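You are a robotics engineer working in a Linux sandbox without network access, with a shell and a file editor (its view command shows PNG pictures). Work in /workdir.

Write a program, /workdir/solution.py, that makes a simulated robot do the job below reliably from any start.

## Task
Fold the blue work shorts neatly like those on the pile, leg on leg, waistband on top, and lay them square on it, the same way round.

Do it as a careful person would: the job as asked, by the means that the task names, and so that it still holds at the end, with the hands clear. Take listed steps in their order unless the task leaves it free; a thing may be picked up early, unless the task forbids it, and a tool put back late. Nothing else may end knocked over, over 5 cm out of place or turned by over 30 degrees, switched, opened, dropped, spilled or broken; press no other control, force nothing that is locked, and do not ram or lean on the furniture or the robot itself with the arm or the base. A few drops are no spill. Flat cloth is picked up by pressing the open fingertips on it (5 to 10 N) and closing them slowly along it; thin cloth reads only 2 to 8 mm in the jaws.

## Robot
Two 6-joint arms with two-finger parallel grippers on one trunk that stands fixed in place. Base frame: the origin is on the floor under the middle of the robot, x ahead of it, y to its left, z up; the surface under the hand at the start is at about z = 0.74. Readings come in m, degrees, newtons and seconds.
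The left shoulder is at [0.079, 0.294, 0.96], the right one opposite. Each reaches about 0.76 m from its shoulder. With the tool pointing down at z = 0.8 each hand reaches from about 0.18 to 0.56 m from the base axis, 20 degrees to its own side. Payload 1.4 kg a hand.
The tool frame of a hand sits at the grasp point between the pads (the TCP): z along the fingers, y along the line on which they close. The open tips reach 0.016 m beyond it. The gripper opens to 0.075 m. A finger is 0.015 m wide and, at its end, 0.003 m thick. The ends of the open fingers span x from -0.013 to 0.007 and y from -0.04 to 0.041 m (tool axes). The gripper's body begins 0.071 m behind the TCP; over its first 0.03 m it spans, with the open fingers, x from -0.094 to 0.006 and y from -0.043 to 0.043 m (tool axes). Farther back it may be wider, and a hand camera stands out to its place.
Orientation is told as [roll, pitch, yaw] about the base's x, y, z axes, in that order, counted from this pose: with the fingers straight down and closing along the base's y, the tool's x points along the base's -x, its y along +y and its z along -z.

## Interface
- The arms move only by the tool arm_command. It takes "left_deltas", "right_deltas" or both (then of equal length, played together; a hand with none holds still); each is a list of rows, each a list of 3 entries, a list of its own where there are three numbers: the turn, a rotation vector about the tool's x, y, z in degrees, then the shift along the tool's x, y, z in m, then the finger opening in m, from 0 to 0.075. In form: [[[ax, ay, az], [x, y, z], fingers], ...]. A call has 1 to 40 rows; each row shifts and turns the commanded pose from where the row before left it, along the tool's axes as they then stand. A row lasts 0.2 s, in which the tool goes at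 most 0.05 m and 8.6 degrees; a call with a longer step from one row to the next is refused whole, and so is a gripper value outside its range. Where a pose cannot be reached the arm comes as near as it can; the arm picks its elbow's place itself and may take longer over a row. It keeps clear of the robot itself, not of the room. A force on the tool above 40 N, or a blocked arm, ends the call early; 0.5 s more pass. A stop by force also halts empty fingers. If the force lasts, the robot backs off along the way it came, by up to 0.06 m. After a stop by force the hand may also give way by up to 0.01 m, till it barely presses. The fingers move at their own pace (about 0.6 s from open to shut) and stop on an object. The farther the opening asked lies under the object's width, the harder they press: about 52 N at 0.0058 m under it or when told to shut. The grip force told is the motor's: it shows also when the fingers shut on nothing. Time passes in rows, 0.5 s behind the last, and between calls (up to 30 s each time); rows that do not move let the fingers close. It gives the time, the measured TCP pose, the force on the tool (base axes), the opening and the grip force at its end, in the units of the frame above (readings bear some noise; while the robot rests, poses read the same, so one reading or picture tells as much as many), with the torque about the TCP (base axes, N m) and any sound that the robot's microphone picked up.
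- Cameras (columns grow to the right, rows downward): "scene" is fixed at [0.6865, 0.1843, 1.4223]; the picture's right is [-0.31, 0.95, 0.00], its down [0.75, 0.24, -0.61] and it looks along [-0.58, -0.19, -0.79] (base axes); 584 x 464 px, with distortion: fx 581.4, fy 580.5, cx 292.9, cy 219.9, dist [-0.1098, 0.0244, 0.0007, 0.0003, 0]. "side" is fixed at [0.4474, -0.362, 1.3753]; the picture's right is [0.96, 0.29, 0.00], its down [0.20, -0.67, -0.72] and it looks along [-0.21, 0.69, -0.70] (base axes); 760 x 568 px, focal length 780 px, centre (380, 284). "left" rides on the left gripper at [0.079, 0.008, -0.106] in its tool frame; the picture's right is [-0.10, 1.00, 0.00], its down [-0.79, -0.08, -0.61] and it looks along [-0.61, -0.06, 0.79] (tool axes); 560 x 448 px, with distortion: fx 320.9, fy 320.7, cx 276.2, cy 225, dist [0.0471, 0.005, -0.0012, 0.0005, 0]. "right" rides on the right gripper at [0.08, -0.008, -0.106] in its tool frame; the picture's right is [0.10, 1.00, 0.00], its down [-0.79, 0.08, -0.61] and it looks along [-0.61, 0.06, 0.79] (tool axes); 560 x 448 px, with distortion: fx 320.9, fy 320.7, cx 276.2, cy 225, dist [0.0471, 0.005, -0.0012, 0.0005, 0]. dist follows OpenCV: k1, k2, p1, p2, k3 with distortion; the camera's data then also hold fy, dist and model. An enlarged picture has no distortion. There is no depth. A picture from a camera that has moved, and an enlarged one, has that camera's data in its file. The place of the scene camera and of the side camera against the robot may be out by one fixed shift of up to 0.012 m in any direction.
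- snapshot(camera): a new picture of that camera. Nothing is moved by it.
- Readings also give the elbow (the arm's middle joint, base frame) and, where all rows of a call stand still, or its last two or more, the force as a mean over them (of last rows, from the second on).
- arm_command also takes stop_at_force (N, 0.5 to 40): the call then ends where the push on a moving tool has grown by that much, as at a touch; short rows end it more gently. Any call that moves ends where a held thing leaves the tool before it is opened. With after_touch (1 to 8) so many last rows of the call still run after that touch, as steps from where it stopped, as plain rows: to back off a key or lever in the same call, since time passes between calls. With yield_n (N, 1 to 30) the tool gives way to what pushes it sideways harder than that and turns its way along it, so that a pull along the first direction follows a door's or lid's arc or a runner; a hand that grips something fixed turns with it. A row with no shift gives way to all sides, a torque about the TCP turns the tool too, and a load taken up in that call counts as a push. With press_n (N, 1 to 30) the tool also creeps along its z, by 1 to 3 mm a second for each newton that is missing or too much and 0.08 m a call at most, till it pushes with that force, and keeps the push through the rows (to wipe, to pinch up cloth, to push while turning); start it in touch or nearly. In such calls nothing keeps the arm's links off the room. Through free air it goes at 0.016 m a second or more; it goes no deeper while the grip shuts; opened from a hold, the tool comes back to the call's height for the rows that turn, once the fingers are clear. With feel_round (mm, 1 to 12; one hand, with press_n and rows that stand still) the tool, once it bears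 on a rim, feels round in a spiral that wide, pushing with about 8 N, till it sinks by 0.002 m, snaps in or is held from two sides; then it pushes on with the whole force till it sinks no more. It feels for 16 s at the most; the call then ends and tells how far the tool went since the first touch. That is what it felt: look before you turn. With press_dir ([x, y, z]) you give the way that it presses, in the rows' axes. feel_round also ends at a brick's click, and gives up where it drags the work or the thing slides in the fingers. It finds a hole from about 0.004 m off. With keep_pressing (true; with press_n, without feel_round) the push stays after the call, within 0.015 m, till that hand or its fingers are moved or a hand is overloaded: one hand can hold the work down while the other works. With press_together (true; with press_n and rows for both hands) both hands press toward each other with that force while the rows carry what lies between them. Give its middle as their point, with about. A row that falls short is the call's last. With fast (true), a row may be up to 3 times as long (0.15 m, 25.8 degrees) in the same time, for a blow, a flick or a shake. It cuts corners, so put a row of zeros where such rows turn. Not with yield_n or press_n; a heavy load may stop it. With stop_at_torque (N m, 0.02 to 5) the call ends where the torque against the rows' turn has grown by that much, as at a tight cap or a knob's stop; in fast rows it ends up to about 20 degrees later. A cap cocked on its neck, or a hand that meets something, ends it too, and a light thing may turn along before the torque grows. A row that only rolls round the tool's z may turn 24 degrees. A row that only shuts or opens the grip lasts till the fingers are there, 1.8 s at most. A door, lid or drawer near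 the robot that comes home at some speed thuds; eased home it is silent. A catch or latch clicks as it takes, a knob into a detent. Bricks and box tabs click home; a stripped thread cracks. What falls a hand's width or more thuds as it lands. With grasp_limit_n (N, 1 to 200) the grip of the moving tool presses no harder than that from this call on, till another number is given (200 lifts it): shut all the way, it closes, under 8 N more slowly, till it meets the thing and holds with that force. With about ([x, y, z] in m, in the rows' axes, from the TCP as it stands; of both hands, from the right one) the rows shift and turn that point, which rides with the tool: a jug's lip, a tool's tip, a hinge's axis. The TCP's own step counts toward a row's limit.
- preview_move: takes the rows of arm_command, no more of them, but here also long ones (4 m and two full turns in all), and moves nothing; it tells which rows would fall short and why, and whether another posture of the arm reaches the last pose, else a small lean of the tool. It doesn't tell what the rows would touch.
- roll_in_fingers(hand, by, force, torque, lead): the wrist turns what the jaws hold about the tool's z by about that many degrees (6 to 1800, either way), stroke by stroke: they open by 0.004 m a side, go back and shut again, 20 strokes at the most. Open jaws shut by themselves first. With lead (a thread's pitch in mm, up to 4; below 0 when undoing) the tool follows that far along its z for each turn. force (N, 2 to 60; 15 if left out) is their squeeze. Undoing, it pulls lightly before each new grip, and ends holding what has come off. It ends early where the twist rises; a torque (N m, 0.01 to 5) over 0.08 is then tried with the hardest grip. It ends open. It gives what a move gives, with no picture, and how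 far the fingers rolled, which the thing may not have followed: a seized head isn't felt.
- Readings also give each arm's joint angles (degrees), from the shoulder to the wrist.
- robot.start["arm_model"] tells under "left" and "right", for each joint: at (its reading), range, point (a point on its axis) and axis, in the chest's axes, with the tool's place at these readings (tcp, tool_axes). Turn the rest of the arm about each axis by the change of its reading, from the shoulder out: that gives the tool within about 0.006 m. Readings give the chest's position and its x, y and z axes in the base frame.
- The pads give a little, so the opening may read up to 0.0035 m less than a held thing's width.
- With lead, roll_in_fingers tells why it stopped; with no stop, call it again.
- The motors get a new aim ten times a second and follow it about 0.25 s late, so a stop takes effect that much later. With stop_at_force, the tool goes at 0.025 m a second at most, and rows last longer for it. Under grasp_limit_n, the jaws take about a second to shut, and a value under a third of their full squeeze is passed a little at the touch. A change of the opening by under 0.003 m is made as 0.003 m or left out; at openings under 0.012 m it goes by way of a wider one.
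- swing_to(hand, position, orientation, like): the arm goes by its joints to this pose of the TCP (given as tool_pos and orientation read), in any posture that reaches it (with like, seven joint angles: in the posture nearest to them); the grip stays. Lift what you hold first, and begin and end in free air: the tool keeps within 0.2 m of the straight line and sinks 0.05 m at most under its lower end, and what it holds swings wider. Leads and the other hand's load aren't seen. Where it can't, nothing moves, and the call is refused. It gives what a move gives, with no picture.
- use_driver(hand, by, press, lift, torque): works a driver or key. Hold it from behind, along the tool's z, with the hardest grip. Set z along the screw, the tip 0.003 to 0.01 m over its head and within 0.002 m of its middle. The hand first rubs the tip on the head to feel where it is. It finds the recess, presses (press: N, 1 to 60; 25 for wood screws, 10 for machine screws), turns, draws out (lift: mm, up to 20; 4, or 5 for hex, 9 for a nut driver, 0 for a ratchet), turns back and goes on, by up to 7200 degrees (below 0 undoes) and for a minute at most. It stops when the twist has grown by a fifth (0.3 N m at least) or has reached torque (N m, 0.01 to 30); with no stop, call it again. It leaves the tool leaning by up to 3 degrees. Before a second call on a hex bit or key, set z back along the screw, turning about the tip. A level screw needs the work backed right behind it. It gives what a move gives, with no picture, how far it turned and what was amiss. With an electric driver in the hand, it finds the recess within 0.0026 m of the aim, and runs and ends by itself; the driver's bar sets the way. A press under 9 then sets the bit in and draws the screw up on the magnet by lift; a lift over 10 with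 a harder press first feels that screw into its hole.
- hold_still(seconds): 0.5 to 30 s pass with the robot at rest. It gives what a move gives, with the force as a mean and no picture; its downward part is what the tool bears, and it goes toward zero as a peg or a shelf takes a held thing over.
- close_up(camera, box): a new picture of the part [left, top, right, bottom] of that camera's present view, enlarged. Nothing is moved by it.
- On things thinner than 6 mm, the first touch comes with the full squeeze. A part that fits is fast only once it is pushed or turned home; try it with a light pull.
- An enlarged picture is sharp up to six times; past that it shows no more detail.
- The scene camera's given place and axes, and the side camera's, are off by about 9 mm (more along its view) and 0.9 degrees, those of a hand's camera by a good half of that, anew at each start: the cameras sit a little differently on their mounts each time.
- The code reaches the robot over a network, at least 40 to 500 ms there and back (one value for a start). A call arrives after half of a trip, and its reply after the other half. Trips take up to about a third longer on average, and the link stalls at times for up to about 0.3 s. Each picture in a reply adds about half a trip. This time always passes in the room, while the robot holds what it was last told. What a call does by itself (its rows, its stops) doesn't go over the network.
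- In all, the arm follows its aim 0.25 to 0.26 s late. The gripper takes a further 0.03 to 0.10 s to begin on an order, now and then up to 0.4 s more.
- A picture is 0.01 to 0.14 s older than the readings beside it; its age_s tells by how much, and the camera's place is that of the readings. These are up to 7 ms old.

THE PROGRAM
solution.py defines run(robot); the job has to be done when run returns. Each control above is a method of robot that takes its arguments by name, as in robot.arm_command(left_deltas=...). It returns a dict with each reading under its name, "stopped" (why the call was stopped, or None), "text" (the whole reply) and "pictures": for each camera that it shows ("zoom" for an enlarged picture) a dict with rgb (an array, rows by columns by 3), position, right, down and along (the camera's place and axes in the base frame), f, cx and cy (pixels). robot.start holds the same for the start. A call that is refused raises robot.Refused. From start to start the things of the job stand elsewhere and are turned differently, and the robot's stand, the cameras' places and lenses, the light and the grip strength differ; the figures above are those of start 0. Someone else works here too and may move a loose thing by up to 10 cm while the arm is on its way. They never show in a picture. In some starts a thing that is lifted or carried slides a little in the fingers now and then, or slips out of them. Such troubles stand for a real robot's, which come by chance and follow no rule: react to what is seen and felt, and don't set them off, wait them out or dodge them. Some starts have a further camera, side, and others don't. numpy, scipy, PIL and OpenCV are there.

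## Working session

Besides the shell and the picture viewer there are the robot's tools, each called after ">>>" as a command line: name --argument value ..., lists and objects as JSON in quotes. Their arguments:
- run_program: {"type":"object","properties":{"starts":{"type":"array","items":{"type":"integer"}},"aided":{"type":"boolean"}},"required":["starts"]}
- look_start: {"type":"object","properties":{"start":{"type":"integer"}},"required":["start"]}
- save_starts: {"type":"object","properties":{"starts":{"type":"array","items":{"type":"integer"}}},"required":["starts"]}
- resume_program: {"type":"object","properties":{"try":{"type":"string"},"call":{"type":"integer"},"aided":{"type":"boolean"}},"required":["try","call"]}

Start 0 reads:
time_s: 0.0
left_tool_pos: [0.3408, 0.1992, 0.9529]
left_orientation: [-0.3, -0.2, -0.3]
left_wrist_force: [-0.5, 0.7, 0.6]
left_moment: [0.0, 0.03, 0.0]
left_grip_width: 0.075
left_gripper_force: 0.0
left_joint angles: [17.1, 14.9, 0.0, 93.8, 71.1, 89.7, 16.9]
left_elbow: [0.144, 0.274, 1.215]
right_tool_pos: [0.2662, -0.0639, 0.9922]
right_orientation: [0.1, -0.3, 0.4]
right_wrist_force: [-0.6, -0.5, -0.7]
right_moment: [0.0, -0.03, 0.03]
right_grip_width: 0.075
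right_gripper_force: 0.1
right_joint angles: [43.4, 15.7, 0.0, 83.8, 80.2, 90.2, 43.1]
right_elbow: [0.127, -0.2369, 1.2141]
chest position: [-0.0001, -0.0001, 0.9601]
chest axes: [[1.0, 0.0004, 0.0], [-0.0004, 1.0, 0.0], [0.0, 0.0, 1.0]]
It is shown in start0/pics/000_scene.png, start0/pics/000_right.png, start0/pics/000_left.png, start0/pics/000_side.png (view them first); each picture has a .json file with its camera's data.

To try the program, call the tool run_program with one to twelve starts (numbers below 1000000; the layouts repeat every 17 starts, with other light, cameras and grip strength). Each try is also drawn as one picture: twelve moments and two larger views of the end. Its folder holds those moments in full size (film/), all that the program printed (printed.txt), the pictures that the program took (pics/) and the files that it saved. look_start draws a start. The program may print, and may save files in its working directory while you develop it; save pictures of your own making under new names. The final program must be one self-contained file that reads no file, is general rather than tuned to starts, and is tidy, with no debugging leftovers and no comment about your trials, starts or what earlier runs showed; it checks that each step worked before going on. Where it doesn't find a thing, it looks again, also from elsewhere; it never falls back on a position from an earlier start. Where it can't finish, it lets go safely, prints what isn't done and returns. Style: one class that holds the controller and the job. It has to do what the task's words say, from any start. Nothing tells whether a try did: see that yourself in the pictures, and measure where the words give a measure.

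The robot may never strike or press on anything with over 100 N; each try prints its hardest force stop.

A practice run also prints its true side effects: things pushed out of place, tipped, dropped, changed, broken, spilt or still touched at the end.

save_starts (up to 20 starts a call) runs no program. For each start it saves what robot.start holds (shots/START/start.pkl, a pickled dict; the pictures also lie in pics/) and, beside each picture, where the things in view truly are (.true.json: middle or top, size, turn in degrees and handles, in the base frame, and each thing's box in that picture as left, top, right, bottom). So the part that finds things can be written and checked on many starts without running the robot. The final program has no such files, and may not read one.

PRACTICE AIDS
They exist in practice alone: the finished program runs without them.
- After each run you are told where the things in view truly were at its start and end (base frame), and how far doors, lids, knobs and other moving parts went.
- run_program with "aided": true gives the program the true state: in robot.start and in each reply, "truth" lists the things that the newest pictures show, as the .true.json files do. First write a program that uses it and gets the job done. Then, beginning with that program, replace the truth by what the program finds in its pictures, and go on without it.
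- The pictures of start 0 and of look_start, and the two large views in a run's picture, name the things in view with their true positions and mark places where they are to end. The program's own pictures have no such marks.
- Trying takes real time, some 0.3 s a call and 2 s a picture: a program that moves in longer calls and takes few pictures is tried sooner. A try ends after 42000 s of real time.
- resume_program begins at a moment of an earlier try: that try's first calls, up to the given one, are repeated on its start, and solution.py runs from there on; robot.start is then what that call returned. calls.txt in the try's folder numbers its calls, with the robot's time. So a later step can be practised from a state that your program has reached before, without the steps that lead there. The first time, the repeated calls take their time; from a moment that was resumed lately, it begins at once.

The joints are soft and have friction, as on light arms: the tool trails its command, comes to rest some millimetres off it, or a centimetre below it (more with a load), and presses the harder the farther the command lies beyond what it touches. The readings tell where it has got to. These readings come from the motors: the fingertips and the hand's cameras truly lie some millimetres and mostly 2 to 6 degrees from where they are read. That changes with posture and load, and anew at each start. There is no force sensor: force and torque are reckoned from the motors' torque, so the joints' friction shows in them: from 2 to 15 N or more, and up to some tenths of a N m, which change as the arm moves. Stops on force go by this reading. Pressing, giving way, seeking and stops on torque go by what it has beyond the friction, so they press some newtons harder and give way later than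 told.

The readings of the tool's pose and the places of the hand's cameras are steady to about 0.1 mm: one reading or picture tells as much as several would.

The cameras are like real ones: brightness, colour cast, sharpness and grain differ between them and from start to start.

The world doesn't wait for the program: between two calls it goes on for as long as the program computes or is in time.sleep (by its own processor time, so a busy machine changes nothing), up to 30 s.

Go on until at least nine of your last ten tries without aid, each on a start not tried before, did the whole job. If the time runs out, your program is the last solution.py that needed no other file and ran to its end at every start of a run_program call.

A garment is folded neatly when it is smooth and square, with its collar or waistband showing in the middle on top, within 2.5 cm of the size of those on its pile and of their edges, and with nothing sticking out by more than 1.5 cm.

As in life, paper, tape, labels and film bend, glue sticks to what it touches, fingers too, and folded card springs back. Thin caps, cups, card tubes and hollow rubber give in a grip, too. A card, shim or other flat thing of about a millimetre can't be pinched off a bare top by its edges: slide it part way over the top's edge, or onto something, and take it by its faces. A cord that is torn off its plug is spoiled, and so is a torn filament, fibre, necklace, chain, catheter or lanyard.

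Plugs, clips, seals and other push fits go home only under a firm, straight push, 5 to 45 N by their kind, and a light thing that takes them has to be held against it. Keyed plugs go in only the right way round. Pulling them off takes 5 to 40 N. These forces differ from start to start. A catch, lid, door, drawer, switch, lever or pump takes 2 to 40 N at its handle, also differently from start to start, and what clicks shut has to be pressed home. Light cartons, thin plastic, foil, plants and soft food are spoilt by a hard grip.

```bash
cd /workdir; ls -laR . | head -50; cat start0/pics/*.json; nproc; free -g; python3 -V; pip list 2>/dev/null
```

```text
.:
total 16
drwxr-xr-x  4 agent agent 4096 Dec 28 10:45 .
drwxr-xr-x 22 root  root  4096 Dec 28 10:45 ..
drwxr-xr-x  2 agent agent 4096 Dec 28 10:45 pics
drwxr-xr-x  3 agent agent 4096 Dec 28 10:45 start0

./pics:
total 8
drwxr-xr-x 2 agent agent 4096 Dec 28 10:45 .
drwxr-xr-x 4 agent agent 4096 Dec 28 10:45 ..

./start0:
total 12
drwxr-xr-x 3 agent agent 4096 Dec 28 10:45 .
drwxr-xr-x 4 agent agent 4096 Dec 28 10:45 ..
drwxr-xr-x 2 agent agent 4096 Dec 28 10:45 pics

./start0/pics:
total 1588
drwxr-xr-x 2 agent agent   4096 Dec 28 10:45 .
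drwxr-xr-x 3 agent agent   4096 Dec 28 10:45 ..
-rw-r--r-- 1 agent agent    277 Jan  1  1970 000_left.json
-rw-r--r-- 1 agent agent 258248 Jan  1  1970 000_left.png
-rw-r--r-- 1 agent agent    275 Jan  1  1970 000_right.json
-rw-r--r-- 1 agent agent 331726 Jan  1  1970 000_right.png
-rw-r--r-- 1 agent agent    273 Jan  1  1970 000_scene.json
-rw-r--r-- 1 agent agent 370530 Jan  1  1970 000_scene.png
-rw-r--r-- 1 agent agent    196 Jan  1  1970 000_side.json
-rw-r--r-- 1 agent agent 631736 Jan  1  1970 000_side.png
{"position": [0.2613, 0.2075, 1.0592], "right": [0.1022, 0.9948, -0.0056], "down": [0.7854, -0.0773, 0.6141], "along": [0.6104, -0.0672, -0.7893], "f": 320.9, "cx": 276.2, "cy": 225.0, "fy": 320.7, "dist": [0.0471, 0.005, -0.0012, 0.0005, 0], "model": "radial", "age_s": 0.045}{"position": [0.1861, -0.0721, 1.0981], "right": [-0.1038, 0.9946, 0.0007], "down": [0.7838, 0.0813, 0.6157], "along": [0.6123, 0.0645, -0.788], "f": 320.9, "cx": 276.2, "cy": 225.0, "fy": 320.7, "dist": [0.0471, 0.005, -0.0012, 0.0005, 0], "model": "radial", "age_s": 0.027}{"position": [0.6865, 0.1843, 1.4223], "right": [-0.3093, 0.951, 0.0], "down": [0.7527, 0.2448, -0.6111], "along": [-0.5812, -0.189, -0.7915], "f": 581.4, "cx": 292.9, "cy": 219.9, "fy": 580.5, "dist": [-0.1098, 0.0244, 0.0007, 0.0003, 0], "model": "radial", "age_s": 0.05}{"position": [0.4474, -0.362, 1.3753], "right": [0.9564, 0.2922, 0.0], "down": [0.2039, -0.6674, -0.7163], "along": [-0.2093, 0.685, -0.6978], "f": 780.3, "cx": 380.0, "cy": 284.0, "age_s": 0.043}2
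               total        used        free      shared  buff/cache   available
Mem:               3           0           3           0           0           3
Swap:              0           0           0
Python 3.13.15
```

View /workdir/start0/pics/000_scene.png

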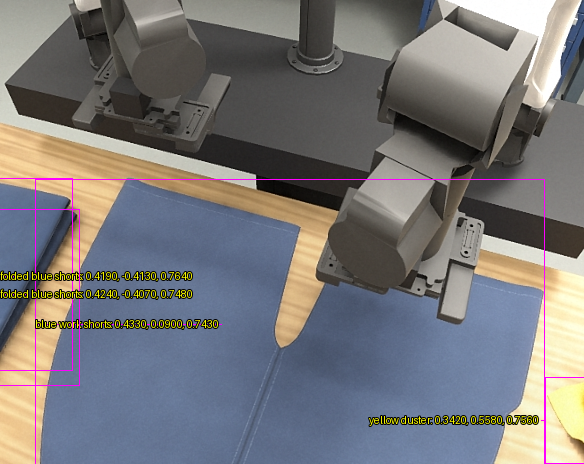

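View /workdir/start0/pics/000_side.png

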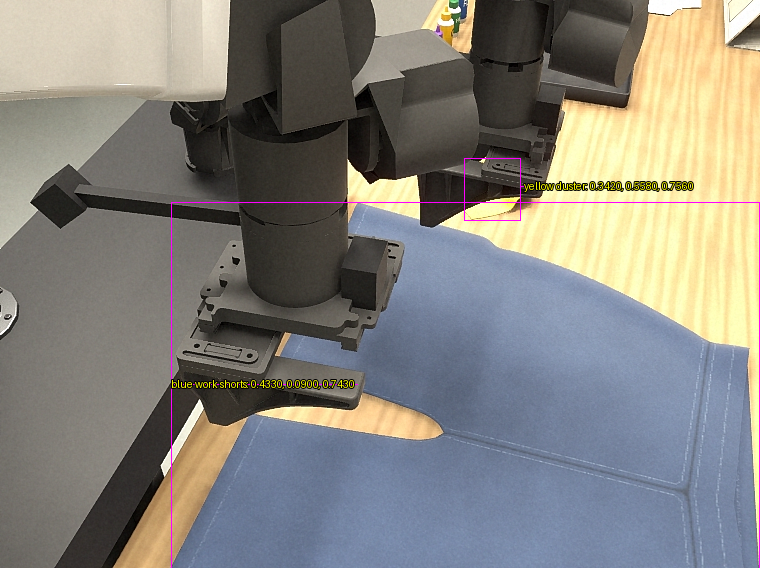

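View /workdir/start0/pics/000_left.png

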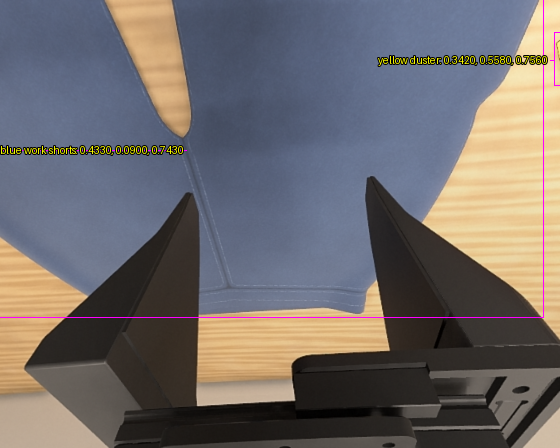

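View /workdir/start0/pics/000_right.png

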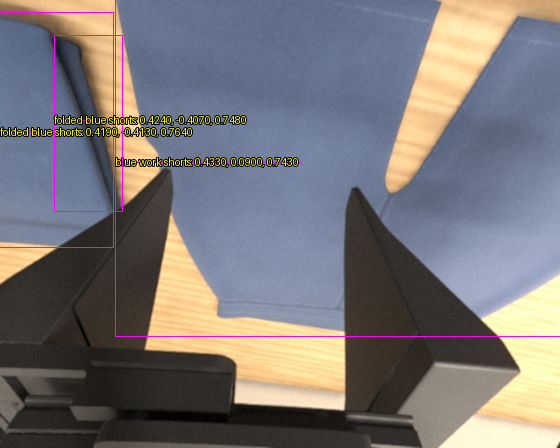

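>>> save_starts --starts '[0,1,2,3,4,5,6,7,8,9,10,11,12,13,14,15,16]'

```text
shots/0: start.pkl, pics/000_scene.true.json, pics/000_right.true.json, pics/000_left.true.json, pics/000_side.true.json
shots/1: start.pkl, pics/000_scene.true.json, pics/000_right.true.json, pics/000_left.true.json, pics/000_side.true.json
shots/2: start.pkl, pics/000_scene.true.json, pics/000_right.true.json, pics/000_left.true.json, pics/000_side.true.json
shots/3: start.pkl, pics/000_scene.true.json, pics/000_right.true.json, pics/000_left.true.json, pics/000_side.true.json
shots/4: start.pkl, pics/000_scene.true.json, pics/000_right.true.json, pics/000_left.true.json, pics/000_side.true.json
shots/5: start.pkl, pics/000_scene.true.json, pics/000_right.true.json, pics/000_left.true.json, pics/000_side.true.json
shots/6: start.pkl, pics/000_scene.true.json, pics/000_right.true.json, pics/000_left.true.json, pics/000_side.true.json
shots/7: start.pkl, pics/000_scene.true.json, pics/000_right.true.json, pics/000_left.true.json, pics/000_side.true.json
shots/8: start.pkl, pics/000_scene.true.json, pics/000_right.true.json, pics/000_left.true.json, pics/000_side.true.json
shots/9: start.pkl, pics/000_scene.true.json, pics/000_right.true.json, pics/000_left.true.json, pics/000_side.true.json
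shots/10: start.pkl, pics/000_scene.true.json, pics/000_right.true.json, pics/000_left.true.json, pics/000_side.true.json
shots/11: start.pkl, pics/000_scene.true.json, pics/000_right.true.json, pics/000_left.true.json, pics/000_side.true.json
shots/12: start.pkl, pics/000_scene.true.json, pics/000_right.true.json, pics/000_left.true.json, pics/000_side.true.json
shots/13: start.pkl, pics/000_scene.true.json, pics/000_right.true.json, pics/000_left.true.json, pics/000_side.true.json
shots/14: start.pkl, pics/000_scene.true.json, pics/000_right.true.json, pics/000_left.true.json, pics/000_side.true.json
shots/15: start.pkl, pics/000_scene.true.json, pics/000_right.true.json, pics/000_left.true.json, pics/000_side.true.json
shots/16: start.pkl, pics/000_scene.true.json, pics/000_right.true.json, pics/000_left.true.json, pics/000_side.true.json
```

>>> look_start --start 1

```text
time_s: 0.0
left_tool_pos: [0.2733, 0.026, 0.9526]
left_orientation: [-0.1, -0.4, -0.3]
left_wrist_force: [-1.3, 0.0, 0.0]
left_moment: [-0.02, -0.02, 0.01]
left_grip_width: 0.075
left_gripper_force: 0.1
left_joint angles: [47.0, 22.9, 0.0, 83.1, 73.7, 90.3, 46.7]
left_elbow: [0.144, 0.2099, 1.2029]
right_tool_pos: [0.3642, -0.2458, 0.9528]
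right_orientation: [-0.2, -0.2, 0.3]
right_wrist_force: [-0.7, 0.5, 0.1]
right_moment: [-0.01, -0.03, 0.04]
right_grip_width: 0.075
right_gripper_force: 0.1
right_joint angles: [9.0, 17.7, 0.0, 90.3, 71.9, 90.2, 8.7]
right_elbow: [0.1592, -0.284, 1.212]
chest position: [-0.0001, -0.0001, 0.9597]
chest axes: [[1.0, 0.0, 0.0], [0.0, 1.0, 0.0], [0.0, 0.0, 1.0]]
pictures: runs/002_start1/pics/000_scene.png, runs/002_start1/pics/000_right.png, runs/002_start1/pics/000_left.png, runs/002_start1/pics/000_side.png
```

```bash
cd /workdir; for c in scene right left side; do echo $c; cat shots/0/pics/000_$c.true.json; echo; done; python3 -c "
import pickle
d=pickle.load(open('shots/0/start.pkl','rb'))
for k,v in d.items():
    if k=='pictures':
        for c,p in v.items(): print(c,{a:(b if a!='rgb' else b.shape) for a,b in p.items()})
    else: print(k,repr(v))
"; python3 -c "
import numpy,scipy,cv2,PIL;print(numpy.__version__,scipy.__version__,cv2.__version__,PIL.__version__)
import matplotlib"
```

```text
scene
{"time_s": 0.0, "things": [{"name": "blue work shorts", "centre": [0.433, 0.09, 0.743], "corners": [[0.195, 0.407, 0.746], [0.195, -0.227, 0.746], [0.675, -0.108, 0.747], [0.674, 0.285, 0.751]], "top_z": 0.758, "own_corners": [[0.195, 0.407, 0.746], [0.195, -0.227, 0.746], [0.675, -0.108, 0.747], [0.674, 0.285, 0.751]], "lies_open": 1.0, "neck": [0.675, 0.09, 0.742], "box": [35, 179, 544, 468]}, {"name": "yellow duster", "centre": [0.342, 0.558, 0.756], "corners": [[0.325, 0.656, 0.772], [0.343, 0.424, 0.741], [0.389, 0.457, 0.746], [0.416, 0.662, 0.752]], "top_z": 0.787, "own_corners": [[0.371, 0.53, 0.743], [0.343, 0.424, 0.741], [0.267, 0.576, 0.766], [0.403, 0.657, 0.741]], "lies_open": 0.28, "box": [545, 377, 607, 463]}, {"name": "folded blue shorts", "centre": [0.419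, -0.413, 0.764], "size": [0.317, 0.278, 0.016], "yaw": -84.0, "tilt": 0, "foot_top_z": [0.756, 0.772], "box": [-23, 178, 72, 370]}, {"name": "folded blue shorts", "centre": [0.424, -0.407, 0.748], "size": [0.317, 0.278, 0.016], "yaw": -87.0, "tilt": 0, "foot_top_z": [0.74, 0.756], "box": [-23, 209, 79, 385]}]}
right
{"time_s": 0.0, "things": [{"name": "blue work shorts", "centre": [0.433, 0.09, 0.743], "corners": [[0.195, 0.407, 0.746], [0.195, -0.227, 0.746], [0.675, -0.108, 0.747], [0.674, 0.285, 0.751]], "top_z": 0.758, "own_corners": [[0.195, 0.407, 0.746], [0.195, -0.227, 0.746], [0.675, -0.108, 0.747], [0.674, 0.285, 0.751]], "lies_open": 1.0, "neck": [0.675, 0.09, 0.742], "box": [115, -11, 573, 336]}, {"name": "yellow duster", "centre": [0.342, 0.558, 0.756], "corners": [[0.325, 0.656, 0.772], [0.343, 0.424, 0.741], [0.389, 0.457, 0.746], [0.416, 0.662, 0.752]], "top_z": 0.787, "own_corners": [[0.371, 0.53, 0.743], [0.343, 0.424, 0.741], [0.267, 0.576, 0.766], [0.403, 0.657, 0.741]], "lies_open": 0.28}, {"name": "folded blue shorts", "centre": [0.419, -0.413, 0.764], "size": [0.317, 0.278, 0.016], "yaw": -84.0, "tilt": 0, "foot_top_z": [0.756, 0.772], "box": [-18, 12, 113, 247]}, {"name": "folded blue shorts", "centre": [0.424, -0.407, 0.748], "size": [0.317, 0.278, 0.016], "yaw": -87.0, "tilt": 0, "foot_top_z": [0.74, 0.756], "box": [54, 35, 122, 211]}]}
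left
{"time_s": 0.0, "things": [{"name": "blue work shorts", "centre": [0.433, 0.09, 0.743], "corners": [[0.195, 0.407, 0.746], [0.195, -0.227, 0.746], [0.675, -0.108, 0.747], [0.674, 0.285, 0.751]], "top_z": 0.758, "own_corners": [[0.195, 0.407, 0.746], [0.195, -0.227, 0.746], [0.675, -0.108, 0.747], [0.674, 0.285, 0.751]], "lies_open": 1.0, "neck": [0.675, 0.09, 0.742], "box": [-20, -11, 543, 317]}, {"name": "yellow duster", "centre": [0.342, 0.558, 0.756], "corners": [[0.325, 0.656, 0.772], [0.343, 0.424, 0.741], [0.389, 0.457, 0.746], [0.416, 0.662, 0.752]], "top_z": 0.787, "own_corners": [[0.371, 0.53, 0.743], [0.343, 0.424, 0.741], [0.267, 0.576, 0.766], [0.403, 0.657, 0.741]], "lies_open": 0.28, "box": [554, 32, 570, 85]}, {"name": "folded blue shorts", "centre": [0.419, -0.413, 0.764], "size": [0.317, 0.278, 0.016], "yaw": -84.0, "tilt": 0, "foot_top_z": [0.756, 0.772]}, {"name": "folded blue shorts", "centre": [0.424, -0.407, 0.748], "size": [0.317, 0.278, 0.016], "yaw": -87.0, "tilt": 0, "foot_top_z": [0.74, 0.756]}]}
side
{"time_s": 0.0, "things": [{"name": "blue work shorts", "centre": [0.433, 0.09, 0.743], "corners": [[0.195, 0.407, 0.746], [0.195, -0.227, 0.746], [0.675, -0.108, 0.747], [0.674, 0.285, 0.751]], "top_z": 0.758, "own_corners": [[0.195, 0.407, 0.746], [0.195, -0.227, 0.746], [0.675, -0.108, 0.747], [0.674, 0.285, 0.751]], "lies_open": 1.0, "neck": [0.675, 0.09, 0.742], "box": [171, 202, 759, 568]}, {"name": "yellow duster", "centre": [0.342, 0.558, 0.756], "corners": [[0.325, 0.656, 0.772], [0.343, 0.424, 0.741], [0.389, 0.457, 0.746], [0.416, 0.662, 0.752]], "top_z": 0.787, "own_corners": [[0.371, 0.53, 0.743], [0.343, 0.424, 0.741], [0.267, 0.576, 0.766], [0.403, 0.657, 0.741]], "lies_open": 0.28, "box": [464, 158, 520, 220]}, {"name": "folded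 blue shorts", "centre": [0.419, -0.413, 0.764], "size": [0.317, 0.278, 0.016], "yaw": -84.0, "tilt": 0, "foot_top_z": [0.756, 0.772]}, {"name": "folded blue shorts", "centre": [0.424, -0.407, 0.748], "size": [0.317, 0.278, 0.016], "yaw": -87.0, "tilt": 0, "foot_top_z": [0.74, 0.756]}]}
stopped None
text 'time_s: 0.0\nleft_tool_pos: [0.3408, 0.1992, 0.9529]\nleft_orientation: [-0.3, -0.2, -0.3]\nleft_wrist_force: [-0.5, 0.7, 0.6]\nleft_moment: [0.0, 0.03, 0.0]\nleft_grip_width: 0.075\nleft_gripper_force: 0.0\nleft_joint angles: [17.1, 14.9, 0.0, 93.8, 71.1, 89.7, 16.9]\nleft_elbow: [0.144, 0.274, 1.215]\nright_tool_pos: [0.2662, -0.0639, 0.9922]\nright_orientation: [0.1, -0.3, 0.4]\nright_wrist_force: [-0.6, -0.5, -0.7]\nright_moment: [0.0, -0.03, 0.03]\nright_grip_width: 0.075\nright_gripper_force: 0.1\nright_joint angles: [43.4, 15.7, 0.0, 83.8, 80.2, 90.2, 43.1]\nright_elbow: [0.127, -0.2369, 1.2141]\nchest position: [-0.0001, -0.0001, 0.9601]\nchest axes: [[1.0, 0.0004, 0.0], [-0.0004, 1.0, 0.0], [0.0, 0.0, 1.0]]'
time_s 0.0
left_tool_pos [0.3408, 0.1992, 0.9529]
left_orientation [-0.3, -0.2, -0.3]
left_wrist_force [-0.5, 0.7, 0.6]
left_moment [0.0, 0.03, 0.0]
left_grip_width 0.075
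left_gripper_force 0.0
left_joint angles [17.1, 14.9, 0.0, 93.8, 71.1, 89.7, 16.9]
left_elbow [0.144, 0.274, 1.215]
right_tool_pos [0.2662, -0.0639, 0.9922]
right_orientation [0.1, -0.3, 0.4]
right_wrist_force [-0.6, -0.5, -0.7]
right_moment [0.0, -0.03, 0.03]
right_grip_width 0.075
right_gripper_force 0.1
right_joint angles [43.4, 15.7, 0.0, 83.8, 80.2, 90.2, 43.1]
right_elbow [0.127, -0.2369, 1.2141]
chest position [-0.0001, -0.0001, 0.9601]
chest axes [[1.0, 0.0004, 0.0], [-0.0004, 1.0, 0.0], [0.0, 0.0, 1.0]]
scene {'position': array([0.6865, 0.1843, 1.4223]), 'right': array([-0.3093,  0.951 ,  0.    ]), 'down': array([ 0.7527,  0.2448, -0.6111]), 'along': array([-0.5812, -0.189 , -0.7915]), 'f': 581.4, 'cx': 292.9, 'cy': 219.9, 'fy': 580.5, 'dist': array([-0.1098,  0.0244,  0.0007,  0.0003,  0.    ]), 'model': 'radial', 'age_s': 0.05, 'rgb': (464, 584, 3)}
right {'position': array([ 0.1861, -0.0721,  1.0981]), 'right': array([-1.038e-01,  9.946e-01,  7.000e-04]), 'down': array([0.7838, 0.0813, 0.6157]), 'along': array([ 0.6123,  0.0645, -0.788 ]), 'f': 320.9, 'cx': 276.2, 'cy': 225.0, 'fy': 320.7, 'dist': array([ 0.0471,  0.005 , -0.0012,  0.0005,  0.    ]), 'model': 'radial', 'age_s': 0.027, 'rgb': (448, 560, 3)}
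left {'position': array([0.2613, 0.2075, 1.0592]), 'right': array([ 0.1022,  0.9948, -0.0056]), 'down': array([ 0.7854, -0.0773,  0.6141]), 'along': array([ 0.6104, -0.0672, -0.7893]), 'f': 320.9, 'cx': 276.2, 'cy': 225.0, 'fy': 320.7, 'dist': array([ 0.0471,  0.005 , -0.0012,  0.0005,  0.    ]), 'model': 'radial', 'age_s': 0.045, 'rgb': (448, 560, 3)}
side {'position': array([ 0.4474, -0.362 ,  1.3753]), 'right': array([0.9564, 0.2922, 0.    ]), 'down': array([ 0.2039, -0.6674, -0.7163]), 'along': array([-0.2093,  0.685 , -0.6978]), 'f': 780.3, 'cx': 380.0, 'cy': 284.0, 'age_s': 0.043, 'rgb': (568, 760, 3)}
arm_model {'left': {'at': [17.15, 14.93, 0.0, 93.77, 71.06, 89.73, 16.86], 'range': [[-148.0, 173.0], [-88.0, 118.0], [0.0, 0.0], [2.0, 175.0], [-88.0, 88.0], [2.0, 178.0], [-118.0, 118.0]], 'point': [[0.06, 0.3, -0.0409], [0.0791, 0.2941, 0.0], [0.0791, 0.2941, 0.0], [0.1441, 0.274, 0.2551], [0.3842, 0.1999, 0.2334], [0.4223, 0.1882, 0.1595], [0.3846, 0.1997, 0.1241]], 'axis': [[0.0, 0.0, -1.0], [0.2948, 0.9556, 0.0], [0.0, 0.0, 0.0], [0.2948, 0.9556, 0.0], [0.2948, 0.9556, 0.0], [0.9555, -0.2948, 0.0042], [-0.0027, 0.0057, 1.0]], 'slides': [False, False, False, False, False, False, False], 'tcp': [0.341, 0.1991, -0.0071], 'tool_axes': [[-1.0, 0.0049, -0.0027], [0.005, 1.0, -0.0057], [0.0027, -0.0057, -1.0]]}, 'right': {'at': [43.41, 15.7, 0.0, 83.84, 80.2, 90.15, 43.06], 'range': [[-148.0, 173.0], [-88.0, 118.0], [0.0, 0.0], [2.0, 175.0], [-88.0, 88.0], [2.0, 178.0], [-118.0, 118.0]], 'point': [[0.06, -0.3, -0.0409], [0.0745, -0.2862, 0.0], [0.0745, -0.2862, 0.0], [0.1264, -0.2371, 0.2541], [0.3092, -0.0643, 0.2727], [0.3381, -0.0369, 0.1989], [0.3096, -0.064, 0.1634]], 'axis': [[0.0, 0.0, 1.0], [-0.6872, 0.7265, 0.0], [0.0, 0.0, 0.0], [-0.6872, 0.7265, 0.0], [-0.6872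, 0.7265, 0.0], [-0.7265, -0.6872, -0.0045], [0.0051, 0.0011, -1.0]], 'slides': [False, False, False, False, False, False, False], 'tcp': [0.2663, -0.0641, 0.0322], 'tool_axes': [[-1.0, -0.0061, -0.0051], [-0.0062, 1.0, 0.0011], [0.0051, 0.0011, -1.0]]}}
2.3.5 1.16.1 4.12.0 12.3.0Traceback (most recent call last):
  File "<string>", line 3, in <module>
    import matplotlib
ModuleNotFoundError: No module named 'matplotlib'
```

```bash
cd /workdir; mkdir -p tmp; cat > tools_mont.py <<'E'
import pickle,cv2,numpy as np,json,glob
for cam in ['scene','side','left','right']:
    ims=[]
    for s in range(17):
        d=pickle.load(open(f'shots/{s}/start.pkl','rb'))
        if cam in d['pictures']:
            im=cv2.resize(d['pictures'][cam]['rgb'][:,:,::-1],(380,300),interpolation=cv2.INTER_AREA)
        else: im=np.zeros((300,380,3),np.uint8)
        im=np.ascontiguousarray(im);cv2.putText(im,str(s),(5,25),0,0.8,(0,0,255),2);ims.append(im)
    while len(ims)%5: ims.append(ims[0]*0)
    cv2.imwrite(f'tmp/m_{cam}.png',np.vstack([np.hstack(ims[i:i+5]) for i in range(0,len(ims),5)]))
for s in range(17):
    seen={}
    for f in glob.glob(f'shots/{s}/pics/*.true.json'):
        j=json.load(open(f))
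        for t in (j if isinstance(j,list) else j.get('things',j)):
            t=dict(t); 
            for k in list(t):
                if 'box' in k: t.pop(k)
            seen[json.dumps(t)]=1
    print(s)
    for k in seen: print('   ',k)
E
python3 tools_mont.py
```

```text
0
    {"name": "blue work shorts", "centre": [0.433, 0.09, 0.743], "corners": [[0.195, 0.407, 0.746], [0.195, -0.227, 0.746], [0.675, -0.108, 0.747], [0.674, 0.285, 0.751]], "top_z": 0.758, "own_corners": [[0.195, 0.407, 0.746], [0.195, -0.227, 0.746], [0.675, -0.108, 0.747], [0.674, 0.285, 0.751]], "lies_open": 1.0, "neck": [0.675, 0.09, 0.742]}
    {"name": "yellow duster", "centre": [0.342, 0.558, 0.756], "corners": [[0.325, 0.656, 0.772], [0.343, 0.424, 0.741], [0.389, 0.457, 0.746], [0.416, 0.662, 0.752]], "top_z": 0.787, "own_corners": [[0.371, 0.53, 0.743], [0.343, 0.424, 0.741], [0.267, 0.576, 0.766], [0.403, 0.657, 0.741]], "lies_open": 0.28}
    {"name": "folded blue shorts", "centre": [0.419, -0.413, 0.764], "size": [0.317, 0.278, 0.016], "yaw": -84.0, "tilt": 0, "foot_top_z": [0.756, 0.772]}
    {"name": "folded blue shorts", "centre": [0.424, -0.407, 0.748], "size": [0.317, 0.278, 0.016], "yaw": -87.0, "tilt": 0, "foot_top_z": [0.74, 0.756]}
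1
    {"name": "blue work shorts", "centre": [0.433, -0.11, 0.743], "corners": [[0.195, 0.207, 0.746], [0.195, -0.427, 0.746], [0.675, -0.308, 0.747], [0.674, 0.085, 0.751]], "top_z": 0.758, "own_corners": [[0.195, 0.207, 0.746], [0.195, -0.427, 0.746], [0.675, -0.308, 0.747], [0.674, 0.085, 0.751]], "lies_open": 1.0, "neck": [0.675, -0.11, 0.742]}
    {"name": "yellow duster", "centre": [0.342, 0.358, 0.756], "corners": [[0.325, 0.456, 0.772], [0.343, 0.224, 0.741], [0.39, 0.256, 0.746], [0.416, 0.462, 0.752]], "top_z": 0.787, "own_corners": [[0.371, 0.33, 0.743], [0.343, 0.224, 0.741], [0.268, 0.376, 0.766], [0.403, 0.457, 0.741]], "lies_open": 0.28}
    {"name": "folded blue shorts", "centre": [0.328, -0.615, 0.764], "size": [0.317, 0.278, 0.016], "yaw": -89.0, "tilt": 0, "foot_top_z": [0.756, 0.772]}
    {"name": "folded blue shorts", "centre": [0.333, -0.609, 0.748], "size": [0.317, 0.278, 0.016], "yaw": -91.0, "tilt": 0, "foot_top_z": [0.74, 0.756]}
2
    {"name": "blue work shorts", "centre": [0.433, -0.01, 0.743], "corners": [[0.195, 0.307, 0.746], [0.195, -0.327, 0.746], [0.675, -0.208, 0.747], [0.674, 0.185, 0.751]], "top_z": 0.758, "own_corners": [[0.195, 0.307, 0.746], [0.195, -0.327, 0.746], [0.675, -0.208, 0.747], [0.674, 0.185, 0.751]], "lies_open": 1.0, "neck": [0.675, -0.01, 0.742]}
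    {"name": "folded blue shorts", "centre": [0.365, -0.507, 0.764], "size": [0.317, 0.278, 0.016], "yaw": -89.0, "tilt": 0, "foot_top_z": [0.756, 0.772]}
    {"name": "folded blue shorts", "centre": [0.37, -0.5, 0.748], "size": [0.317, 0.278, 0.016], "yaw": -92.0, "tilt": 0, "foot_top_z": [0.74, 0.756]}
3
    {"name": "blue work shorts", "centre": [0.433, -0.01, 0.743], "corners": [[0.195, 0.307, 0.746], [0.195, -0.327, 0.746], [0.675, -0.208, 0.747], [0.674, 0.185, 0.751]], "top_z": 0.758, "own_corners": [[0.195, 0.307, 0.746], [0.195, -0.327, 0.746], [0.675, -0.208, 0.747], [0.674, 0.185, 0.751]], "lies_open": 1.0, "neck": [0.675, -0.01, 0.742]}
    {"name": "yellow duster", "centre": [0.342, 0.458, 0.756], "corners": [[0.325, 0.556, 0.772], [0.343, 0.324, 0.741], [0.389, 0.357, 0.746], [0.416, 0.562, 0.752]], "top_z": 0.787, "own_corners": [[0.371, 0.43, 0.743], [0.343, 0.324, 0.741], [0.267, 0.476, 0.766], [0.403, 0.557, 0.741]], "lies_open": 0.28}
4
    {"name": "blue work shorts", "centre": [0.433, -0.11, 0.743], "corners": [[0.195, 0.207, 0.746], [0.195, -0.427, 0.746], [0.675, -0.308, 0.747], [0.674, 0.085, 0.751]], "top_z": 0.758, "own_corners": [[0.195, 0.207, 0.746], [0.195, -0.427, 0.746], [0.675, -0.308, 0.747], [0.674, 0.085, 0.751]], "lies_open": 1.0, "neck": [0.675, -0.11, 0.742]}
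    {"name": "yellow duster", "centre": [0.342, 0.358, 0.756], "corners": [[0.325, 0.456, 0.772], [0.343, 0.224, 0.741], [0.39, 0.256, 0.746], [0.416, 0.462, 0.752]], "top_z": 0.787, "own_corners": [[0.371, 0.33, 0.743], [0.343, 0.224, 0.741], [0.268, 0.376, 0.766], [0.403, 0.457, 0.741]], "lies_open": 0.28}
    {"name": "folded blue shorts", "centre": [0.406, -0.617, 0.764], "size": [0.317, 0.278, 0.016], "yaw": -92.0, "tilt": 0, "foot_top_z": [0.756, 0.772]}
    {"name": "folded blue shorts", "centre": [0.411, -0.611, 0.748], "size": [0.317, 0.278, 0.016], "yaw": -94.0, "tilt": 0, "foot_top_z": [0.74, 0.756]}
5
    {"name": "blue work shorts", "centre": [0.433, 0.09, 0.743], "corners": [[0.195, 0.407, 0.746], [0.195, -0.227, 0.746], [0.675, -0.108, 0.747], [0.674, 0.285, 0.751]], "top_z": 0.758, "own_corners": [[0.195, 0.407, 0.746], [0.195, -0.227, 0.746], [0.675, -0.108, 0.747], [0.674, 0.285, 0.751]], "lies_open": 1.0, "neck": [0.675, 0.09, 0.742]}
    {"name": "folded blue shorts", "centre": [0.342, -0.403, 0.764], "size": [0.317, 0.278, 0.016], "yaw": -84.0, "tilt": 0, "foot_top_z": [0.756, 0.772]}
    {"name": "folded blue shorts", "centre": [0.347, -0.396, 0.748], "size": [0.317, 0.278, 0.016], "yaw": -87.0, "tilt": 0, "foot_top_z": [0.74, 0.756]}
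    {"name": "yellow duster", "centre": [0.342, 0.558, 0.756], "corners": [[0.325, 0.656, 0.772], [0.343, 0.424, 0.741], [0.389, 0.457, 0.746], [0.416, 0.662, 0.752]], "top_z": 0.787, "own_corners": [[0.371, 0.53, 0.743], [0.343, 0.424, 0.741], [0.267, 0.576, 0.766], [0.403, 0.657, 0.741]], "lies_open": 0.28}
6
    {"name": "blue work shorts", "centre": [0.533, 0.09, 0.743], "corners": [[0.295, 0.407, 0.746], [0.295, -0.227, 0.746], [0.775, -0.108, 0.747], [0.774, 0.285, 0.751]], "top_z": 0.758, "own_corners": [[0.295, 0.407, 0.746], [0.295, -0.227, 0.746], [0.775, -0.108, 0.747], [0.774, 0.285, 0.751]], "lies_open": 1.0, "neck": [0.775, 0.09, 0.742]}
    {"name": "folded blue shorts", "centre": [0.426, -0.422, 0.764], "size": [0.317, 0.278, 0.016], "yaw": -90.0, "tilt": 0, "foot_top_z": [0.756, 0.772]}
    {"name": "folded blue shorts", "centre": [0.432, -0.416, 0.748], "size": [0.317, 0.278, 0.016], "yaw": -93.0, "tilt": 0, "foot_top_z": [0.74, 0.756]}
7
    {"name": "blue work shorts", "centre": [0.433, 0.09, 0.743], "corners": [[0.195, 0.407, 0.746], [0.195, -0.227, 0.746], [0.675, -0.108, 0.747], [0.674, 0.285, 0.751]], "top_z": 0.758, "own_corners": [[0.195, 0.407, 0.746], [0.195, -0.227, 0.746], [0.675, -0.108, 0.747], [0.674, 0.285, 0.751]], "lies_open": 1.0, "neck": [0.675, 0.09, 0.742]}
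    {"name": "folded blue shorts", "centre": [0.407, -0.406, 0.764], "size": [0.317, 0.278, 0.016], "yaw": -89.0, "tilt": 0, "foot_top_z": [0.756, 0.772]}
    {"name": "folded blue shorts", "centre": [0.412, -0.4, 0.748], "size": [0.317, 0.278, 0.016], "yaw": -91.0, "tilt": 0, "foot_top_z": [0.74, 0.756]}
    {"name": "yellow duster", "centre": [0.342, 0.558, 0.756], "corners": [[0.325, 0.656, 0.772], [0.343, 0.424, 0.741], [0.39, 0.456, 0.746], [0.416, 0.662, 0.752]], "top_z": 0.787, "own_corners": [[0.371, 0.53, 0.743], [0.343, 0.424, 0.741], [0.268, 0.576, 0.766], [0.403, 0.657, 0.741]], "lies_open": 0.28}
8
    {"name": "blue work shorts", "centre": [0.433, 0.04, 0.743], "corners": [[0.195, 0.357, 0.746], [0.195, -0.277, 0.746], [0.675, -0.158, 0.747], [0.674, 0.235, 0.751]], "top_z": 0.758, "own_corners": [[0.195, 0.357, 0.746], [0.195, -0.277, 0.746], [0.675, -0.158, 0.747], [0.674, 0.235, 0.751]], "lies_open": 1.0, "neck": [0.675, 0.04, 0.742]}
    {"name": "yellow duster", "centre": [0.342, 0.508, 0.756], "corners": [[0.325, 0.606, 0.772], [0.343, 0.374, 0.741], [0.39, 0.406, 0.746], [0.416, 0.612, 0.752]], "top_z": 0.787, "own_corners": [[0.371, 0.48, 0.743], [0.343, 0.374, 0.741], [0.268, 0.526, 0.766], [0.403, 0.607, 0.741]], "lies_open": 0.28}
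    {"name": "folded blue shorts", "centre": [0.416, -0.457, 0.764], "size": [0.317, 0.278, 0.016], "yaw": -93.0, "tilt": 0, "foot_top_z": [0.756, 0.772]}
    {"name": "folded blue shorts", "centre": [0.422, -0.451, 0.748], "size": [0.317, 0.278, 0.016], "yaw": -95.0, "tilt": 0, "foot_top_z": [0.74, 0.756]}
9
    {"name": "blue work shorts", "centre": [0.483, 0.09, 0.743], "corners": [[0.245, 0.407, 0.746], [0.245, -0.227, 0.746], [0.725, -0.108, 0.747], [0.724, 0.285, 0.751]], "top_z": 0.758, "own_corners": [[0.245, 0.407, 0.746], [0.245, -0.227, 0.746], [0.725, -0.108, 0.747], [0.724, 0.285, 0.751]], "lies_open": 1.0, "neck": [0.725, 0.09, 0.742]}
    {"name": "folded blue shorts", "centre": [0.404, -0.414, 0.764], "size": [0.317, 0.278, 0.016], "yaw": -85.0, "tilt": 0, "foot_top_z": [0.756, 0.772]}
    {"name": "folded blue shorts", "centre": [0.409, -0.408, 0.748], "size": [0.317, 0.278, 0.016], "yaw": -88.0, "tilt": 0, "foot_top_z": [0.74, 0.756]}
10
    {"name": "blue work shorts", "centre": [0.483, 0.09, 0.743], "corners": [[0.245, 0.407, 0.746], [0.245, -0.227, 0.746], [0.725, -0.108, 0.747], [0.724, 0.285, 0.751]], "top_z": 0.758, "own_corners": [[0.245, 0.407, 0.746], [0.245, -0.227, 0.746], [0.725, -0.108, 0.747], [0.724, 0.285, 0.751]], "lies_open": 1.0, "neck": [0.725, 0.09, 0.742]}
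    {"name": "folded blue shorts", "centre": [0.413, -0.411, 0.764], "size": [0.317, 0.278, 0.016], "yaw": -90.0, "tilt": 0, "foot_top_z": [0.756, 0.772]}
    {"name": "folded blue shorts", "centre": [0.418, -0.405, 0.748], "size": [0.317, 0.278, 0.016], "yaw": -92.0, "tilt": 0, "foot_top_z": [0.74, 0.756]}
    {"name": "yellow duster", "centre": [0.392, 0.558, 0.756], "corners": [[0.375, 0.656, 0.772], [0.393, 0.424, 0.741], [0.439, 0.457, 0.746], [0.466, 0.662, 0.752]], "top_z": 0.787, "own_corners": [[0.421, 0.53, 0.743], [0.393, 0.424, 0.741], [0.317, 0.576, 0.766], [0.453, 0.657, 0.741]], "lies_open": 0.28}
11
    {"name": "blue work shorts", "centre": [0.433, -0.01, 0.743], "corners": [[0.195, 0.307, 0.746], [0.195, -0.327, 0.746], [0.675, -0.208, 0.747], [0.674, 0.185, 0.751]], "top_z": 0.758, "own_corners": [[0.195, 0.307, 0.746], [0.195, -0.327, 0.746], [0.675, -0.208, 0.747], [0.674, 0.185, 0.751]], "lies_open": 1.0, "neck": [0.675, -0.01, 0.742]}
    {"name": "yellow duster", "centre": [0.342, 0.458, 0.756], "corners": [[0.325, 0.556, 0.772], [0.343, 0.324, 0.741], [0.39, 0.356, 0.746], [0.416, 0.562, 0.752]], "top_z": 0.787, "own_corners": [[0.371, 0.43, 0.743], [0.343, 0.324, 0.741], [0.268, 0.476, 0.766], [0.403, 0.557, 0.741]], "lies_open": 0.28}
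    {"name": "folded blue shorts", "centre": [0.394, -0.508, 0.764], "size": [0.317, 0.278, 0.016], "yaw": -94.0, "tilt": 0, "foot_top_z": [0.756, 0.772]}
    {"name": "folded blue shorts", "centre": [0.4, -0.502, 0.748], "size": [0.317, 0.278, 0.016], "yaw": -97.0, "tilt": 0, "foot_top_z": [0.74, 0.756]}
12
    {"name": "blue work shorts", "centre": [0.433, -0.06, 0.743], "corners": [[0.195, 0.257, 0.746], [0.195, -0.377, 0.746], [0.675, -0.258, 0.747], [0.674, 0.135, 0.751]], "top_z": 0.758, "own_corners": [[0.195, 0.257, 0.746], [0.195, -0.377, 0.746], [0.675, -0.258, 0.747], [0.674, 0.135, 0.751]], "lies_open": 1.0, "neck": [0.675, -0.06, 0.742]}
    {"name": "yellow duster", "centre": [0.342, 0.408, 0.756], "corners": [[0.325, 0.506, 0.772], [0.343, 0.274, 0.741], [0.39, 0.306, 0.746], [0.416, 0.512, 0.752]], "top_z": 0.787, "own_corners": [[0.371, 0.38, 0.743], [0.343, 0.274, 0.741], [0.268, 0.426, 0.766], [0.403, 0.507, 0.741]], "lies_open": 0.28}
13
    {"name": "blue work shorts", "centre": [0.483, -0.11, 0.743], "corners": [[0.245, 0.207, 0.746], [0.245, -0.427, 0.746], [0.725, -0.308, 0.747], [0.724, 0.085, 0.751]], "top_z": 0.758, "own_corners": [[0.245, 0.207, 0.746], [0.245, -0.427, 0.746], [0.725, -0.308, 0.747], [0.724, 0.085, 0.751]], "lies_open": 1.0, "neck": [0.725, -0.11, 0.742]}
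    {"name": "yellow duster", "centre": [0.392, 0.358, 0.756], "corners": [[0.375, 0.456, 0.772], [0.393, 0.224, 0.741], [0.44, 0.256, 0.746], [0.466, 0.462, 0.752]], "top_z": 0.787, "own_corners": [[0.421, 0.33, 0.743], [0.393, 0.224, 0.741], [0.318, 0.376, 0.766], [0.453, 0.457, 0.741]], "lies_open": 0.28}
14
    {"name": "blue work shorts", "centre": [0.433, -0.06, 0.743], "corners": [[0.195, 0.257, 0.746], [0.195, -0.377, 0.746], [0.675, -0.258, 0.747], [0.674, 0.135, 0.751]], "top_z": 0.758, "own_corners": [[0.195, 0.257, 0.746], [0.195, -0.377, 0.746], [0.675, -0.258, 0.747], [0.674, 0.135, 0.751]], "lies_open": 1.0, "neck": [0.675, -0.06, 0.742]}
    {"name": "yellow duster", "centre": [0.342, 0.408, 0.756], "corners": [[0.325, 0.506, 0.772], [0.343, 0.274, 0.741], [0.389, 0.307, 0.746], [0.416, 0.512, 0.752]], "top_z": 0.787, "own_corners": [[0.371, 0.38, 0.743], [0.343, 0.274, 0.741], [0.267, 0.426, 0.766], [0.403, 0.507, 0.741]], "lies_open": 0.28}
    {"name": "folded blue shorts", "centre": [0.383, -0.551, 0.764], "size": [0.317, 0.278, 0.016], "yaw": -85.0, "tilt": 0, "foot_top_z": [0.756, 0.772]}
    {"name": "folded blue shorts", "centre": [0.387, -0.544, 0.748], "size": [0.317, 0.278, 0.016], "yaw": -87.0, "tilt": 0, "foot_top_z": [0.74, 0.756]}
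15
    {"name": "blue work shorts", "centre": [0.433, -0.01, 0.743], "corners": [[0.195, 0.307, 0.746], [0.195, -0.327, 0.746], [0.675, -0.208, 0.747], [0.674, 0.185, 0.751]], "top_z": 0.758, "own_corners": [[0.195, 0.307, 0.746], [0.195, -0.327, 0.746], [0.675, -0.208, 0.747], [0.674, 0.185, 0.751]], "lies_open": 1.0, "neck": [0.675, -0.01, 0.742]}
    {"name": "yellow duster", "centre": [0.342, 0.458, 0.756], "corners": [[0.325, 0.556, 0.772], [0.343, 0.324, 0.741], [0.39, 0.356, 0.746], [0.416, 0.562, 0.752]], "top_z": 0.787, "own_corners": [[0.371, 0.43, 0.743], [0.343, 0.324, 0.741], [0.268, 0.476, 0.766], [0.403, 0.557, 0.741]], "lies_open": 0.28}
    {"name": "folded blue shorts", "centre": [0.33, -0.514, 0.764], "size": [0.317, 0.278, 0.016], "yaw": -93.0, "tilt": 0, "foot_top_z": [0.756, 0.772]}
    {"name": "folded blue shorts", "centre": [0.336, -0.509, 0.748], "size": [0.317, 0.278, 0.016], "yaw": -96.0, "tilt": 0, "foot_top_z": [0.74, 0.756]}
16
    {"name": "blue work shorts", "centre": [0.433, -0.01, 0.743], "corners": [[0.195, 0.307, 0.746], [0.195, -0.327, 0.746], [0.675, -0.208, 0.747], [0.674, 0.185, 0.751]], "top_z": 0.758, "own_corners": [[0.195, 0.307, 0.746], [0.195, -0.327, 0.746], [0.675, -0.208, 0.747], [0.674, 0.185, 0.751]], "lies_open": 1.0, "neck": [0.675, -0.01, 0.742]}
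    {"name": "yellow duster", "centre": [0.342, 0.458, 0.756], "corners": [[0.325, 0.556, 0.772], [0.343, 0.324, 0.741], [0.39, 0.356, 0.746], [0.416, 0.562, 0.752]], "top_z": 0.787, "own_corners": [[0.371, 0.43, 0.743], [0.343, 0.324, 0.741], [0.268, 0.476, 0.766], [0.403, 0.557, 0.741]], "lies_open": 0.28}
    {"name": "folded blue shorts", "centre": [0.345, -0.505, 0.764], "size": [0.317, 0.278, 0.016], "yaw": -88.0, "tilt": 0, "foot_top_z": [0.756, 0.772]}
    {"name": "folded blue shorts", "centre": [0.35, -0.498, 0.748], "size": [0.317, 0.278, 0.016], "yaw": -91.0, "tilt": 0, "foot_top_z": [0.74, 0.756]}
```

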